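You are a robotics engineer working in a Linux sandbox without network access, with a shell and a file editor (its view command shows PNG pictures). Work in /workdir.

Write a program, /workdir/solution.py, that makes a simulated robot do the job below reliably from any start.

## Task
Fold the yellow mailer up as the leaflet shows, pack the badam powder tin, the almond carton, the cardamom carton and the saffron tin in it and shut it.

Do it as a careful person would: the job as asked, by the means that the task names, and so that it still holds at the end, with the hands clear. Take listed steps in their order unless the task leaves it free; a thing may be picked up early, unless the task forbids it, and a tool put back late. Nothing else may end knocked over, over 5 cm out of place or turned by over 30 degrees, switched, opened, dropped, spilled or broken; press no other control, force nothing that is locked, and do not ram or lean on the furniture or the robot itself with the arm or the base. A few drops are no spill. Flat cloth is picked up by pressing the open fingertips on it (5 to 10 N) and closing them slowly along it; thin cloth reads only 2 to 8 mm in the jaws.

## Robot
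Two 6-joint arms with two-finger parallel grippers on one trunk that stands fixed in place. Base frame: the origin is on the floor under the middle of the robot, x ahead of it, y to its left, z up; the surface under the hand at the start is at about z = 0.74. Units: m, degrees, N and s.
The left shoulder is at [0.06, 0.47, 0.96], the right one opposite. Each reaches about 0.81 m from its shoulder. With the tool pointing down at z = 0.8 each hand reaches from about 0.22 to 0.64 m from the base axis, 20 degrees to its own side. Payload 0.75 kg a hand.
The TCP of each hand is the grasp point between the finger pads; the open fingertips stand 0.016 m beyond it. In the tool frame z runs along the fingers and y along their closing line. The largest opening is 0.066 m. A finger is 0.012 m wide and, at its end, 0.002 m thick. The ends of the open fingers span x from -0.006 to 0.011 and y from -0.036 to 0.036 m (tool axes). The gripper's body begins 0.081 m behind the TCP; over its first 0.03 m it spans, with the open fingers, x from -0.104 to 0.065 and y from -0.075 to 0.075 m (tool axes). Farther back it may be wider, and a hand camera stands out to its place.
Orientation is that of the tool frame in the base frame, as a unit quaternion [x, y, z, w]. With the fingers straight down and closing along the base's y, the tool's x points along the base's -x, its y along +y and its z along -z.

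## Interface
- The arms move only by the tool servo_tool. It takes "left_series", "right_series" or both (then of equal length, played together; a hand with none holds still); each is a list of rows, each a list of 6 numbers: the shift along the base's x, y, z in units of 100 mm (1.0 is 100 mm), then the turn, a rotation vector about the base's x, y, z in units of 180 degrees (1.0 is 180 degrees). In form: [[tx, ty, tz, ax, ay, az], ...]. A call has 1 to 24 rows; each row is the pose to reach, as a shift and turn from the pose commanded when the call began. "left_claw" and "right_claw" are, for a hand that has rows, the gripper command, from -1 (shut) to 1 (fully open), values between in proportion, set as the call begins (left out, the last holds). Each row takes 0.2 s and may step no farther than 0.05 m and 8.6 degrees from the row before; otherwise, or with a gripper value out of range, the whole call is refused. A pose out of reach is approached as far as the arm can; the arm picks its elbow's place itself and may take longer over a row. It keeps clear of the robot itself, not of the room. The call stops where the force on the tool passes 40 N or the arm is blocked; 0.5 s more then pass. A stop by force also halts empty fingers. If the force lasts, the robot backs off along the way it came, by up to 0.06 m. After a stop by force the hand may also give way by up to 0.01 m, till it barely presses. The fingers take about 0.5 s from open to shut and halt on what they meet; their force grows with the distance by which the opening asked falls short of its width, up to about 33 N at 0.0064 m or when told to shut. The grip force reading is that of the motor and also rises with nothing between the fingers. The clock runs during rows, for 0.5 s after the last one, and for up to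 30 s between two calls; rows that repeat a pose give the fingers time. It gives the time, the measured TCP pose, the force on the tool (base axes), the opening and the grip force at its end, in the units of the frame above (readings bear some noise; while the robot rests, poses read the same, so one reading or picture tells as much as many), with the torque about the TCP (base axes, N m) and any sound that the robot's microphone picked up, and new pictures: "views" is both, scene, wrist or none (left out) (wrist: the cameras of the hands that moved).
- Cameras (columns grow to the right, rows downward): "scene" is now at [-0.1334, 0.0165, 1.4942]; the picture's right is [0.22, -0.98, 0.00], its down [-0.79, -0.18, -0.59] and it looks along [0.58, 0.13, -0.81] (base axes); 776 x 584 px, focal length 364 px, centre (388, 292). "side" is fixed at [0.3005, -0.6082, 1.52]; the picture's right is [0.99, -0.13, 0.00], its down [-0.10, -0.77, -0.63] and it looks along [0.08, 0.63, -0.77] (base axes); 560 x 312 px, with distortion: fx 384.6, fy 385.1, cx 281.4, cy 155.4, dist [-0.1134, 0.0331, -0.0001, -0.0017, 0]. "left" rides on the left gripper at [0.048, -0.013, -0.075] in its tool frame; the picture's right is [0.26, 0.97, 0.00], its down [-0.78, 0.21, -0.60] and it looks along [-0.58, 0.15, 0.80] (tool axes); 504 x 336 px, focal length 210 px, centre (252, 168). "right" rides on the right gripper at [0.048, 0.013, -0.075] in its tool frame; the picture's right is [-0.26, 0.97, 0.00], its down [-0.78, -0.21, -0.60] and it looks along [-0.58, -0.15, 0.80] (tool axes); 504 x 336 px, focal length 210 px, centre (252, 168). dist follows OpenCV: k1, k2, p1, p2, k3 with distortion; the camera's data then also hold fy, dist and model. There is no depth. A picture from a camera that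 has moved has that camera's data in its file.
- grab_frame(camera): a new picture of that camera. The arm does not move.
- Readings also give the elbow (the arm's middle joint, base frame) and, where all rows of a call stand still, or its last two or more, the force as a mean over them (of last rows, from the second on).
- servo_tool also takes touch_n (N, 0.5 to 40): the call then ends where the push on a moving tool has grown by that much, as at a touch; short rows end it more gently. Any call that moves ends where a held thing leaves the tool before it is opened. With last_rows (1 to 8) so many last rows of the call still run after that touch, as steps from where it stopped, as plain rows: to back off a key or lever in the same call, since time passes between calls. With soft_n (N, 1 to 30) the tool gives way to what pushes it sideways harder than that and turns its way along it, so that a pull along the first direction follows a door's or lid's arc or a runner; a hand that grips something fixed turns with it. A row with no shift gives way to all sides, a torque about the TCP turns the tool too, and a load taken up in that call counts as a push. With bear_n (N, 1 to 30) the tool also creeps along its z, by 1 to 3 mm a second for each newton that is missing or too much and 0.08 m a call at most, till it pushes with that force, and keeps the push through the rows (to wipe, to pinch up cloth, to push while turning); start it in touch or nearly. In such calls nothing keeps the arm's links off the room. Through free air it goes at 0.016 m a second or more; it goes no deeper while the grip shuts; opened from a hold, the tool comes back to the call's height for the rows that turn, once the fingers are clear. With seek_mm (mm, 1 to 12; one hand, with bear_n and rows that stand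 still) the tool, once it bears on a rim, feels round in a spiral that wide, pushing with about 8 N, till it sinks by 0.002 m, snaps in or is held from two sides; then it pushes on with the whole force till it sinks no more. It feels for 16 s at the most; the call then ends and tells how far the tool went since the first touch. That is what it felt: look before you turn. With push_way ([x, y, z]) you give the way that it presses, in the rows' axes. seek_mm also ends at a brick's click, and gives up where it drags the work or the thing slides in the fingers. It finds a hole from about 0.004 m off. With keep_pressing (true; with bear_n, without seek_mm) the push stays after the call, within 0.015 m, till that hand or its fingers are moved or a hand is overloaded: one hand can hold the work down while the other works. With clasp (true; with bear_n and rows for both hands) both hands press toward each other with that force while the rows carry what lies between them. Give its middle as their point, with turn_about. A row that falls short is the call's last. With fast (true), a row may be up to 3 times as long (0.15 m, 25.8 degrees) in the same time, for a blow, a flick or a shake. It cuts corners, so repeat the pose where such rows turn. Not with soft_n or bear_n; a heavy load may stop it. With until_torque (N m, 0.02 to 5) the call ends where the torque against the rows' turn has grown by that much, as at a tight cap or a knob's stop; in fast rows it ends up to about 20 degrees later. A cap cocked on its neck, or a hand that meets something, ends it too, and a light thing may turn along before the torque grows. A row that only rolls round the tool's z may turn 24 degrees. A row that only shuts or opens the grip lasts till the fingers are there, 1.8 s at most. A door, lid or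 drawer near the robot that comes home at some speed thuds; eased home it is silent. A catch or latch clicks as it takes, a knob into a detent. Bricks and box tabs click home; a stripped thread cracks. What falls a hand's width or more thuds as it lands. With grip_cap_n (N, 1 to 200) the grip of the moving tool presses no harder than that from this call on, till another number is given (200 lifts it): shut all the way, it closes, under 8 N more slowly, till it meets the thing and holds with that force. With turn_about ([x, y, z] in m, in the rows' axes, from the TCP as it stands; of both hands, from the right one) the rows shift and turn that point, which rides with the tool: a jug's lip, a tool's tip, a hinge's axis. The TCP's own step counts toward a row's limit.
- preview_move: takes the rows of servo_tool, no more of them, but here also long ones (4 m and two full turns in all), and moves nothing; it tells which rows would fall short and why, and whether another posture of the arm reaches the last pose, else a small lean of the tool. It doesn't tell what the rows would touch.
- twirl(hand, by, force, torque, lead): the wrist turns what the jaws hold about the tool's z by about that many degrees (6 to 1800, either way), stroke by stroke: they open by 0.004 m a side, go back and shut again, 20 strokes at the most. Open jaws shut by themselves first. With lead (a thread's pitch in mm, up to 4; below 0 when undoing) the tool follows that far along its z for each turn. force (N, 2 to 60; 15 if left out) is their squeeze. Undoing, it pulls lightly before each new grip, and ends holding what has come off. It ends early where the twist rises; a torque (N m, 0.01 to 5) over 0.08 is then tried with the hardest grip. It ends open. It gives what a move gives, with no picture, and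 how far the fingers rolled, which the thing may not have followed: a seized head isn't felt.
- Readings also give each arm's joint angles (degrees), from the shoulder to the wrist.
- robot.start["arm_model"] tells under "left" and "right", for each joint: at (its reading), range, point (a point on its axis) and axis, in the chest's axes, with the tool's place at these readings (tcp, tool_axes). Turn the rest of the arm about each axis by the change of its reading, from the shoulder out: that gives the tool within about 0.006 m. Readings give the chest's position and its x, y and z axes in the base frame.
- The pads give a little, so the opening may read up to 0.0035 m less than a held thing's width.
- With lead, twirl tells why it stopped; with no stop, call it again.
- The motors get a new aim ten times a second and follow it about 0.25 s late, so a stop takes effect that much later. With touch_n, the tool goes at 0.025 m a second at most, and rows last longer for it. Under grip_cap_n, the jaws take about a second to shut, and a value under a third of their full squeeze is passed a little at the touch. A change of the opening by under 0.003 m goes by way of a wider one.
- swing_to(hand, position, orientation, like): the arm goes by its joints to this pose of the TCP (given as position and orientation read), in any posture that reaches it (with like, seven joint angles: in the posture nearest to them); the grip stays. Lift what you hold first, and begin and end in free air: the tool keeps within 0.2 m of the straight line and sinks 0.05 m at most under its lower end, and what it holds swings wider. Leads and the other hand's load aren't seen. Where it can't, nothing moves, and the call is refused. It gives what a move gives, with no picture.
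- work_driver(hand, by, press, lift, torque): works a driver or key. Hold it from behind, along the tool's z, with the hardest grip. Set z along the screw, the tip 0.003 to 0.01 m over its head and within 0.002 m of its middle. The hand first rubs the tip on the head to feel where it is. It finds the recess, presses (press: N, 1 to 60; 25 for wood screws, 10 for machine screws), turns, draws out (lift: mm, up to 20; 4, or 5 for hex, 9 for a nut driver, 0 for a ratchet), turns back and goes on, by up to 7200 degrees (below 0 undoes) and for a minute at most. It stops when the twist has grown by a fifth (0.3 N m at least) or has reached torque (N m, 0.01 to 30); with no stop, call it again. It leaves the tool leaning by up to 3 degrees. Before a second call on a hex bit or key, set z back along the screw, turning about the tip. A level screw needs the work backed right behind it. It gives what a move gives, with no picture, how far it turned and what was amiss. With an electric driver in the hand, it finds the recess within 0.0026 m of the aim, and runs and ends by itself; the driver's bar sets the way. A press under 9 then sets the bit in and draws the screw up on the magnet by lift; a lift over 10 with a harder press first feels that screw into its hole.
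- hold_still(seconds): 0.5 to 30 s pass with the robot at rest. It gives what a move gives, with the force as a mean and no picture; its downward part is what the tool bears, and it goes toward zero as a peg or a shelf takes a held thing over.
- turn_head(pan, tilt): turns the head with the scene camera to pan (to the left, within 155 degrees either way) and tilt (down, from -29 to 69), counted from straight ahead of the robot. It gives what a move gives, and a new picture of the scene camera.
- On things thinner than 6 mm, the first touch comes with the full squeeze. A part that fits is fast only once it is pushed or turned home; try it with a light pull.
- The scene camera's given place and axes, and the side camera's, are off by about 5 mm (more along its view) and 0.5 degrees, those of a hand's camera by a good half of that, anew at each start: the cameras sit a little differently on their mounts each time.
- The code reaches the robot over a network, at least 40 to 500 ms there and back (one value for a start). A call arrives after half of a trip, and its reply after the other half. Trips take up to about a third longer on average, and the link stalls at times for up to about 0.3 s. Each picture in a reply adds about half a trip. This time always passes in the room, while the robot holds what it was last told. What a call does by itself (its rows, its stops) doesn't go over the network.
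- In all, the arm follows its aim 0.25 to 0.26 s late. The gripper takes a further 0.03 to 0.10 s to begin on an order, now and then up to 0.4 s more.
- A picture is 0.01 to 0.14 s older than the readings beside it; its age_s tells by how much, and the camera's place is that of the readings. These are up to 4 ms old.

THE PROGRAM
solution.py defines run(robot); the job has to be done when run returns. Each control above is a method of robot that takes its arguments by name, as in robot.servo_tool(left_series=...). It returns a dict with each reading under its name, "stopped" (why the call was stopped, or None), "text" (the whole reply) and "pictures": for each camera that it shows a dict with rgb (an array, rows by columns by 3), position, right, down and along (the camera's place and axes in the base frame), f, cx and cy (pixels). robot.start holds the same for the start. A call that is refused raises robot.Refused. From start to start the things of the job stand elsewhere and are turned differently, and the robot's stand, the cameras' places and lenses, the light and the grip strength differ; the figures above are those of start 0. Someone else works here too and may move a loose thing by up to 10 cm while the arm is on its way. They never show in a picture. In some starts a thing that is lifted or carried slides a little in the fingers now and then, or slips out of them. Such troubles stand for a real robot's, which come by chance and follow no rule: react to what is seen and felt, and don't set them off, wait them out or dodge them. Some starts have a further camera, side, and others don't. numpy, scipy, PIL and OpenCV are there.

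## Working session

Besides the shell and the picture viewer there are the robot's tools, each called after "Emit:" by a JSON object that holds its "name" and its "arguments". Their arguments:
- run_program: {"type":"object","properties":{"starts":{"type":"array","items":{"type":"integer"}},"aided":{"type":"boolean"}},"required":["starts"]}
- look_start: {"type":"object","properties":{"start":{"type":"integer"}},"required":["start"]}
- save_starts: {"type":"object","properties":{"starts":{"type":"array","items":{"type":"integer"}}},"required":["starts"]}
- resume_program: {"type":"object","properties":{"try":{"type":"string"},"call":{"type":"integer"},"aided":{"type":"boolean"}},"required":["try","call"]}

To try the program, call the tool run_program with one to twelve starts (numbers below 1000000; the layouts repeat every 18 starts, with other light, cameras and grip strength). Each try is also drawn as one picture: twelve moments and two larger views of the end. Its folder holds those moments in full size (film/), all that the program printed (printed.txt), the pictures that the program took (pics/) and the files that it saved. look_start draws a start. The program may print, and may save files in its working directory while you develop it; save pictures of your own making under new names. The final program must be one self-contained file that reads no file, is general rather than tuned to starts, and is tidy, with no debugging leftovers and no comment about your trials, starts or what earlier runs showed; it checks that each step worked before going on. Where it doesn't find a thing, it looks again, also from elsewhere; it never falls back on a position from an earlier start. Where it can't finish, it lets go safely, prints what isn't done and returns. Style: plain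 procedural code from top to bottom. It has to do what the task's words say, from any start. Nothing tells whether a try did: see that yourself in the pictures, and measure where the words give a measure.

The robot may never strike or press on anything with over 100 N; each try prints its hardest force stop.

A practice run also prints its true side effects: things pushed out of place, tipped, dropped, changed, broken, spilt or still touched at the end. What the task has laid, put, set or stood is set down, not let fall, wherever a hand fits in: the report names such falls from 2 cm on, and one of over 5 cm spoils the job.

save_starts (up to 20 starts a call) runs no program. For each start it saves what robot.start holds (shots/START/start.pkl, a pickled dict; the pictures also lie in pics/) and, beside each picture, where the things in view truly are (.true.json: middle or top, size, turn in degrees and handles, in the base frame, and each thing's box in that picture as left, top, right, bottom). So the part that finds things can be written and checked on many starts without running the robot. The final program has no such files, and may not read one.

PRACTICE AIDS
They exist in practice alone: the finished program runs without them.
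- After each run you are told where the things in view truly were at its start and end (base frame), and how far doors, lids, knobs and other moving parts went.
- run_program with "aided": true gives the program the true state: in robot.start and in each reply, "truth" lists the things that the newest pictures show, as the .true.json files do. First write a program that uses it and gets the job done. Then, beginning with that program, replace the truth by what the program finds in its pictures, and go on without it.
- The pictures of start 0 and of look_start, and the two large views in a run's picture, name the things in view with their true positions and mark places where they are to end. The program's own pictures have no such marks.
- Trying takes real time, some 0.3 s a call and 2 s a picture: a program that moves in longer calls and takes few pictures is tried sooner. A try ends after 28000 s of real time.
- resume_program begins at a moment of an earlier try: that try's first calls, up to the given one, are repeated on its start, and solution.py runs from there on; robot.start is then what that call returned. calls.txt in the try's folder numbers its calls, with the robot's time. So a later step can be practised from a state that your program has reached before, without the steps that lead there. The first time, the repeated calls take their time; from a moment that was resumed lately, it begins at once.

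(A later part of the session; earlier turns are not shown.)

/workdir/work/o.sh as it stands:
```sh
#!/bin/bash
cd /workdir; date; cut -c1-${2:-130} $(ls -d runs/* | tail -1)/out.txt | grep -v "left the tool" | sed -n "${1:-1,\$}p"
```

Emit:
{"name": "resume_program", "arguments": {"try": "073_start110", "call": 243, "aided": true}}

```text
start 110: the program ran to its end; ended at 846 s after 38 calls; force stops 0; side effects: none; picture: runs/075_start110/film.png
truly, at the start (base frame, m): yellow mailer middle [0.313, 0.024, 0.741], turned -116.0 degrees; badam powder tin middle [0.323, 0.341, 0.753], turned 56.0 degrees; yellow mailer inside top [0.316, 0.023, 0.743], turned -116.0 degrees; almond carton middle [0.505, 0.246, 0.75], turned -76.0 degrees; cardamom carton middle [0.485, -0.278, 0.749], turned -93.0 degrees; saffron tin middle [0.407, -0.273, 0.748], turned -165.0 degrees; yellow mailer right lid wing middle [0.437, -0.17, 0.741], turned to 0.0 degrees (shut 90.0, open 0.0); yellow mailer right back ear middle [0.341, -0.139, 0.741], turned to 0.0 degrees (shut 90.0, open 0.0); yellow mailer left wall top middle [0.389, 0.182, 0.741], turned to 0.0 degrees (shut 90.0, open 0.0); yellow mailer left outer wall middle [0.374, 0.15, 0.741], turned to 0.0 degrees (shut 90.0, open 0.0); yellow mailer left inner wall middle [0.404, 0.213, 0.741], turned to 0.0 degrees (shut 90.0, open 0.0); yellow mailer left front ear middle [0.285, 0.188, 0.741], turned to -0.0 degrees (shut 90.0, open 0.0); yellow mailer left back ear middle [0.459, 0.103, 0.741], turned to 0.0 degrees (shut 90.0, open 0.0); yellow mailer lid middle [0.488, -0.061, 0.741], turned to -0.0 degrees (shut 90.0, open 0.0); yellow mailer back wall middle [0.401, -0.019, 0.741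], turned to -0.0 degrees (shut 90.0, open 0.0); yellow mailer right outer wall middle [0.252, -0.102, 0.741], turned to 0.0 degrees (shut 90.0, open 0.0)
truly, at the end (base frame, m): yellow mailer middle [0.433, 0.008, 0.741], turned -89.0 degrees; badam powder tin middle [0.323, 0.341, 0.753], turned 56.0 degrees; yellow mailer inside top [0.437, 0.008, 0.743], turned -89.0 degrees; almond carton middle [0.507, 0.294, 0.75], turned 2.0 degrees; cardamom carton middle [0.502, -0.289, 0.749], turned -92.0 degrees; saffron tin middle [0.356, -0.274, 0.748], turned -165.0 degrees; yellow mailer left wall top middle [0.429, 0.157, 0.793], turned to 32.4 degrees (shut 90.0, open 0.0); yellow mailer left inner wall middle [0.43, 0.13, 0.81], turned to 70.8 degrees (shut 90.0, open 0.0); yellow mailer left lid wing middle [0.511, 0.13, 0.87], turned to 0.1 degrees (shut 90.0, open 0.0); yellow mailer right lid wing middle [0.517, -0.111, 0.87], turned to -1.2 degrees (shut 90.0, open 0.0); yellow mailer right inner wall middle [0.438, -0.201, 0.743], turned to 0.1 degrees (shut 90.0, open 0.0); yellow mailer left outer wall middle [0.43, 0.136, 0.766], turned to 49.8 degrees (shut 90.0, open 0.0); yellow mailer right wall top middle [0.437, -0.167, 0.742], turned to 0.9 degrees (shut 90.0, open 0.0); yellow mailer left back ear middle [0.471, 0.118, 0.775], turned to 81.2 degrees (shut 90.0, open 0.0); yellow mailer right front ear middle [0.398, -0.102, 0.773], turned to 82.6 degrees (shut 90.0, open 0.0); yellow mailer left front ear middle [0.393, 0.114, 0.773], turned to 85.7 degrees (shut 90.0, open 0.0)
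truly, parts that move: yellow mailer right lid wing turns from 90 (shut) to 0 (open) degrees: 0 at the start, -1.3 to 0 on the way, -1.2 at the end; yellow mailer right back ear turns from 90 (shut) to 0 (open) degrees: 0 at the start, 0 to 77.1 on the way, 77 at the end; yellow mailer left wall top turns from 90 (shut) to 0 (open) degrees: 0 at the start, 0 to 59 on the way, 32.4 at the end; yellow mailer left outer wall turns from 90 (shut) to 0 (open) degrees: 0 at the start, 0 to 90.5 on the way, 49.8 at the end; yellow mailer left inner wall turns from 90 (shut) to 0 (open) degrees: 0 at the start, 0 to 122.4 on the way, 70.8 at the end; yellow mailer left front ear turns from 90 (shut) to 0 (open) degrees: -0 at the start, -0 to 90.1 on the way, 85.7 at the end; yellow mailer left back ear turns from 90 (shut) to 0 (open) degrees: 0 at the start, 0 to 96.6 on the way, 81.2 at the end; yellow mailer lid turns from 90 (shut) to 0 (open) degrees: -0 at the start, -0 to -0 on the way, -0 at the end
```

```bash
cd /workdir && work/o.sh 4,30
```

```text
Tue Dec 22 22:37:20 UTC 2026
251 (68, 13, 6) lbe:84 lfe:88 liw:2 low:72 | l off 0 0 -2 F8 w61.6 
252 (89, 20, 10) lbe:92 lfe:90 liw:9 low:90 lwt:19 | l off 1 2 -2 F14 w61.3 
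253 (89, 42, 13) lbe:94 liw:13 lwt:39 | l off 1 3 1 F13 w61.4 
254 (80, 65, 13) lwt:47 | l off 2 -1 5 F12 w62.0 
255 (72, 82, 13) lwt:59 | l off 2 -2 6 F12 w62.1 
256 (65, 100, 14) lbe:88 liw:39 low:85 lwt:56 | l off 1 -5 9 F12 w62.7 
257 (78, 88, 13) fw:89 lbe:97 low:90 lwt:54 | l off 2 1 3 F13 w53.5 
258 (89, 80, 13) lwt:56 | l off 1 0 2 F14 w53.5 
259 (88, 94, 22) lbe:94 liw:64 lwt:49 | l off 2 -3 6 F15 w48.7 
260 41 liw:77 lwt:46 | l off 2 -1 5 F16 w41.3 
261 37 bw:79 lbe:92 liw:98 lwt:40 | l off 4 -1 8 F13 w37.4 
262 28 lbe:90 liw:107 | l off 4 -2 9 F11 w31.0 
263 20 liw:112 lwt:43 | l off 3 -2 7 F10 w24.2 
267 tab v99.7 z4.1 g4 liw:120 lwt:57 x:433 | l off 1 1 1 F8 w9.9 
268 tab v99.7 z4.1 g2  | l off 1 1 3 F8 w10.3 
269 tab v100.0 z4.0 g3  | l off 1 1 2 F8 w10.4 
270 tab v100.0 z4.0 g3  | l off 1 1 3 F8 w10.4 
271 tab v100.2 z4.0 g2  | l off 1 1 3 F7 w10.3 
272 tab v100.8 z3.9 g2  | l off 1 1 2 F8 w10.2 
273 tab v100.6 z3.9 g3 lwt:59 | l off 1 1 3 F10 w10.2 
281 LOOK q0.88 e[0.4 0.4 0.2] lfe 70/86,lwt 52/32,liw 52/71; lbe:81 lfe:86 liw:71 low:50 lwt:32 y:8 
ERR the left wall sprang open
```

```bash
cd /workdir && wc -l src/*.py && cat work/full.sh work/mk.sh
```

```text
  260 src/a_arm.py
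   79 src/b_card.py
  246 src/c_see.py
  210 src/d_goods.py
   77 src/dev.py
  287 src/e_fold.py
   72 src/g_lid.py
  110 src/h_job.py
 1341 total
#!/bin/bash
/workdir/work/mk.sh <<'E'
def main(robot):
    note(robot.start);begin(robot);prepare();fold_walls();fold_sides();pack_goods();shut();print('DONE')
E
#!/bin/bash
# usage: work/mk.sh < main.py  : builds a development solution.py from src/
cd /workdir; cat src/[a-z]_*.py src/dev.py - > solution.py; python3 -c "import ast;ast.parse(open('solution.py').read())"
```

```bash
cd /workdir && cat src/e_fold.py
```

```text
def behind(name, point, angles, lean, yaw=0, width=0, gap=0, lean_along=(0, 0)):
    """The pose that puts the outer fingertip behind this point of a panel, the fingers leaning over its crease."""
    inward, b = -np.r_[PANELS[name][2], 0], np.radians(lean)
    tip = spot(name, np.r_[point, -gap], angles)
    middle = tip + (width / 2 + 1) * (inward * np.cos(b) + [0, 0, np.sin(b)])
    return at(*middle, *(lean * inward[:2] + lean_along), yaw)


def holding(name, point, angles, slant, near_yaw):
    """The pose that pinches a panel at this point of the flat blank, the fingers aimed at its crease but for the slant."""
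    R = rz(box['yaw']) @ panel_frames(angles)[name][0]
    z, y = R @ rz(slant) @ -np.r_[PANELS[name][2], 0], R[:, 2]
    tip = at(*spot(name, np.r_[point, CARD / 2], angles))[:3]
    poses = [pose_of(tip, np.c_[np.cross(k * y, z), k * y, z], near_yaw) for k in (1, -1)]
    return min(poses, key=lambda pose: abs(pose[5] - near_yaw))


def pinch(poses, name):
    """Bring the open fingers round a panel and shut them on it."""
    move(poses, step=8)
    move(poses, grip=dict.fromkeys(poses, 0))
    say(name, *poses)
    if not all(1.2 < opening(hand) < 6 for hand in poses):
        raise Failed(f'the {name} is not between the fingers')


def by_front_wall(hand, angle):
    s = SIDE[hand]
    return holding('front wall', (-110, 60 * s), {'front wall': angle}, -22 * s, 90 * s)


def hold_front_wall(hand):
    pose = by_front_wall(hand, box['front wall'])
    move({hand: [turned(hand, pose), drawn_back(pose, 70), drawn_back(pose, 40)]}, grip={hand: 30})
    pinch({hand: pose}, 'front wall')


def poses_on_way(goal, pose):
    """What a pose that rides on the mailer passes through when the mailer goes to this place."""
    first, poses = dict(box), []
    for box['x'], box['y'], box['yaw'] in np.linspace([box[key] for key in PLACE], goal, 6):
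        poses.append(pose())
    box.update(first)
    return np.array(poses)


def slide_blank(goal):
    """Slide the blank over the table under both hands' fingertips, and make up for what the arms lag."""
    flat = box['back wall'] < 10
    spots = {hand: (15 + 1.5 * s * box['yaw'], 130, 3.5, 0, -8, -90) if flat else (-14, 90, 4, 7, -20, -90) for hand, s in SIDE.items()}
    paths = {hand: poses_on_way(goal, lambda: on(hand, *spots[hand])) for hand in SIDE}
    press({hand: paths[hand][0] for hand in SIDE}, 6)
    for path in paths.values():
        way = (path[-1] - path[0])[:2]
        path += (6 + 4 * max(-way[0], 0) / (np.linalg.norm(way) + 1)) * PUSH
    move(paths, step=4, swing=2)
    box.update(zip(PLACE, goal))
    move({hand: paths[hand][-1] + (paths[hand][-1] - read_pose(hand)) * [1, 1, 0, 0, 0, 0, 0] for hand in SIDE}, step=3)
    say('slid', *SIDE)
    move({hand: np.r_[read_pose(hand)[:2], paths[hand][-1][2:6], 0] for hand in SIDE}, step=5)
    rise(SIDE, 90)


def slide_by_front_wall(goal):
    hold_front_wall('right')
    move({'right': poses_on_way(goal, lambda: by_front_wall('right', box['front wall'])) + 2 * UP}, step=8, swing=2)
    box.update(zip(PLACE, goal))
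    say('slid', 'right')
    move({'right': by_front_wall('right', box['front wall'])})
    let_go('right', 50, 30)
    rise(SIDE, 120)


def at_edge(hand, name, edge, out, height, lean=10):
    return behind(name, np.add(edge, [0, SIDE[hand] * out]), {}, lean, 0, 48, -height)


def curl(hand, name, edge):
    """Press a fingertip against a flat side panel's edge and lift it by friction till the card keeps a bend."""
    def path(*steps):
        return {hand: [at_edge(hand, name, edge, *step) for step in steps]}

    move(path((6, 90), (6, 8)), grip={hand: 48})
    move(path((5, -0.5), (-6, -0.5)), step=3)
    move(path((-7, 10), (-10, 22, 13), (-14, 30, 16), (-18, 37, 20)), step=1.5)
    say('curled', hand)
    move(path((8, 30, 28)), step=15)


def slip_under(hand, name, edge):
    def path(*steps):
        return {hand: [at_edge(hand, name, edge, *step, 32) for step in steps]}

    move(path((9, 50), (9, 8)), grip={hand: 48})
    move(path((7, 2), (-12, 2), (-17, 26)), step=3)


def ear_edge(hand, end):
    return 96 * PANELS[end + ' wall'][2][0], 166.2 * SIDE[hand]


def curl_ear(hand, end):
    other = OTHER[hand]
    press({other: on(other, ear_edge(hand, end)[0], 50, CARD, 0, -20, -90)})
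    curl(hand, f'{hand} {end} ear', ear_edge(hand, end))
    rise(SIDE, 90)


def swing_by_ear(hand, end, holder, slant, steps):
    """Swing the front or back wall up by its ear, through steps of the wall's and the ear's angle."""
    wall, ear = f'{end} wall', f'{hand} {end} ear'

    def by_ear(angle, bend):
        return holding(ear, np.multiply(ear_edge(hand, end), [1.04, 0.85]), {wall: angle, ear: bend}, slant, angle)

    press({OTHER[hand]: at(*holder)})
    slip_under(hand, ear, ear_edge(hand, end))
    move({hand: by_ear(0, 42)}, step=4)
    pinch({hand: by_ear(0, 42)}, ear)
    move({hand: [by_ear(*step) for step in steps]}, step=4, swing=3, dwell=10)
    say('swung', hand)
    let_go(hand, 80)
    rise(SIDE, 100)


def fold_front_wall():
    wall = 'front wall'

    def pushing(angle, gap=0):
        lean, sideways = np.interp(angle, [25, 45, 110], [25, 30, 15]), np.interp(angle, [30, 90], [0, -20])
        return behind(wall, (np.interp(angle, [60, 90], [-117, -122]), 35), {wall: angle}, lean, -90, 24, gap, (0, sideways))

    press({'right': at(40, -20, 5, 3, 33, 90)}, 12)
    under = [behind(wall, (u, 35), {}, 22, -90, 24, -height) for u, height in ((-134, 70), (-134, 25), (-130, 4), (-119, 5))]
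    move({'left': under[:2]}, grip={'left': 24})
    move({'left': under[2:]}, step=3)
    say('under', 'left')
    move({'left': [pushing(angle) for angle in np.linspace(25, 90, 5)]}, step=5, grip={'left': 24})
    say('90', 'left')
    move({'left': [pushing(angle) for angle in np.linspace(90, 156, 6)]}, step=3)
    say('over', 'left')
    ask('hold_still', seconds=10)
    move({'left': [pushing(angle) for angle in np.linspace(156, 85, 6)]}, step=10)
    rise(SIDE, 100)
    say('front')


def fold_back_wall():
    wing = 'right lid wing'

    def by_wing(angle):
        bend = np.interp(angle, [90, 140], [0, -9])
        return holding(wing, (222, -128), {'back wall': angle, 'lid': bend, wing: bend}, 15, angle - 180)

    first = box['back wall']
    press({'left': at(-30, 195, 5, 0, -35, -90)})
    move({'right': [drawn_back(by_wing(first), 55) + 10 * UP, drawn_back(by_wing(first), 45)]}, grip={'right': 50})
    pinch({'right': by_wing(first)}, wing)
    move({'right': [by_wing(angle) for angle in np.linspace(first, 159, 16)]}, step=10, swing=4)
    say('over', 'right')
    ask('hold_still', seconds=20)
    move({'right': [by_wing(angle) for angle in np.linspace(157, 88, 8)]}, step=15, swing=5)
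    let_go('right')
    rise(SIDE, 100)
    say('back')


def ear_push(hand, end, angle):
    ear, k = f'{hand} {end} ear', PANELS[end + ' wall'][2][0]
    lean = (8, -20) if k < 0 else (np.interp(angle, [0, 110], [-12, 26]), np.interp(angle, [50, 110], [-50, -42]))
    u, v, w = spot(ear, np.array([k * 96, SIDE[hand] * 151, -2]), {end + ' wall': 81, ear: angle})
    return on(hand, u, abs(v), w, *lean, 90)


def fold_ear(hand, end):
    """Push an ear well past square while the other hand holds the base and keeps the wall from leaning in."""
    press({OTHER[hand]: on(OTHER[hand], -41, 55, CARD, 7, -12, 90) if end == 'front' else on(OTHER[hand], 4, 55, CARD, 0, -12, 90)})
    say('held')
    first = ear_push(hand, end, -35)
    move({hand: [turned(hand, first), first + on(hand, 0, 45, 60) - at(0, 0, 0), first]}, grip={hand: 0})
    move({hand: [ear_push(hand, end, angle) for angle in np.linspace(-10, 40, 3)]}, step=6)
    say(end, hand)
    move({hand: [ear_push(hand, end, angle) for angle in np.linspace(40, 132, 6)]}, step=6)
    say(end, hand)
    ask('hold_still', seconds=10)
    last = ear_push(hand, end, 70)
    move({hand: [ear_push(hand, end, 100), last, drawn_back(last, 80), on(hand, 0, 230, 110, 0, -20, 90)]}, step=15)
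    rise(SIDE, 110)


def side_angles(hand, *angles):
    return dict(zip((hand + ' outer wall', hand + ' wall top', hand + ' inner wall'), angles))


def side_lift(hand, angle):
    lean_u = np.interp(angle, [20, 70], [0, 20])
    return behind(hand + ' inner wall', (-angle / 5, 227 * SIDE[hand]), side_angles(hand, angle, angle / 2, angle / 2), np.interp(angle, [30, 70], [32, 20]), 0, 48, 0, (lean_u, 0))


def side_roll(hand, outer, top, inner, lean, width, gap=0):
    """The pose with the inner fingertip on the back of the inner wall."""
    return behind(hand + ' inner wall', (-22, 221 * SIDE[hand]), side_angles(hand, outer, top, inner), lean, 0, -width - 4, gap, (17, 0))


def astride(hand, height, width):
    return on(hand, -22, 110.5 - width / 2, height, 17)


def tilted(pose, hand, angle):
    """Where a pose that rides on the mailer is when the mailer is rolled up over the edge of this hand's side flap."""
    pivot, R = on(hand, 0, 238, 0)[:3], turn(-rz(box['yaw'])[:, 0] * SIDE[hand] * angle)
    return pose_of(pivot + R @ (pose[:3] - pivot), R @ axes_of(pose), pose[5])


def square_back_wall(hand):
    def pushing(angle, gap):
        return on(hand, *spot('left lid wing', (205, 125, -gap), {'back wall': angle}), -8, -40, 90)

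    first = pushing(box['back wall'] - 4, 13)
    move({hand: [turned(hand, first), drawn_back(first, 70), first]}, grip={hand: 0})
    move({hand: pushing(92, 1)}, step=4, dwell=10)
    say('back', hand)
    move({hand: [first, drawn_back(first, 70)]}, step=15)


def raise_side(hand):
    """Tilt the mailer so that a finger gets under the side flap, and swing the flap up."""
    other, flap, edge = OTHER[hand], hand + ' inner wall', (-10, 238.3 * SIDE[hand])
    level, beside = by_front_wall(other, box['front wall']), [at_edge(hand, flap, edge, 12, height, 32) for height in (60, 8)]
    hold_front_wall(other)
    move({hand: [turned(hand, beside[0]), *beside]}, grip={hand: 48})
    move({other: tilted(level, other, 5)}, step=4)
    say('tilted', other)
    move({hand: [at_edge(hand, flap, edge, out, 3, 32) for out in (8, -9)]}, step=4)
    move({other: [level, level + 6 * PUSH]}, step=4, swing=2.5)
    say('under', hand, other)
    move({hand: at_edge(hand, flap, edge, -17, 26, 32)}, step=4)
    move({hand: [side_lift(hand, angle) for angle in np.linspace(14, 76, 8)]}, step=8)
    say('lifted', hand, other)
    move({hand: [side_lift(hand, angle) for angle in (70, 55, 40)] + [drawn_back(side_lift(hand, 40), 50)]}, step=15)
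    move({other: level})
    let_go(other, 50, 30)
    rise(SIDE, 120)


def roll_side(hand):
    """Crease the wall's top under one finger, push the wall up with the other and lead the inner wall down inside."""
    other, first, clicks = OTHER[hand], side_roll(hand, 32, 5, 5, 40, 62, 10), now['clicks'] + 2
    hold_front_wall(other)
    move({other: [by_front_wall(other, angle) + 7 * PUSH for angle in (box['front wall'], 89)]}, step=3, swing=2.5)
    say('upright', other)
    move({hand: [on(hand, -20, 260, 150, 5, -25), first + 40 * UP, first]}, grip={hand: 62})
    for step in ((46, 10, 3, 40, 62), (68, 13, 6, 40, 62), (89, 20, 10, 40, 62), (89, 42, 13, 38, 62), (80, 65, 13, 35, 62), (72, 82, 13, 30, 62), (65, 100, 14, 26, 62), (78, 88, 13, 22, 54), (89, 80, 13, 14, 53), (88, 94, 22, 5, 49)):
        move({hand: side_roll(hand, *step)}, step=6, swing=4, grip={hand: step[-1]})
        say(step[:3], hand)
    for height, width in ((44, 41), (29, 37), (25, 28), (27, 20)):
        move({hand: astride(hand, height, width)}, step=5, grip={hand: width})
        say(width, hand)
    move({hand: astride(hand, 30, 12)}, step=5, grip={hand: 0})
    seat_tabs(hand, clicks)
    let_go(other, 50, 30)
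    rise(SIDE, 120)


def seat_tabs(hand, clicks):
    """Squeeze the wall till the tabs are over their slots, and stroke it down with a light grip till they click."""
    pose = astride(hand, 32, 12)
    for width, squeeze in ((15, 200), (0, 200), (0, 2)):
        move({hand: pose}, step=5, dwell=2, grip={hand: width}, squeeze=squeeze)
    say(tab(hand), hand)
    for depth in range(6, 27, 4):
        if now['clicks'] < clicks:
            move({hand: pose - depth * UP}, step=2)
            say(tab(hand), hand)
    move({hand: read_pose(hand)}, step=5, grip={hand: 30})
    move({hand: drawn_back(pose, 70)})


def press_wall(hand):
    """Press a rolled wall's tabs all the way home."""
    top = on(hand, -12, 103.5, 66, 17, 0, 60)
    move({hand: [turned(hand, top), top + 60 * UP, top + 8 * UP]}, grip={hand: 0})
    move({hand: [top, top + 12 * PUSH]}, step=4, swing=2.5)
    say(tab(hand), hand)
    rise([hand], 120)
```

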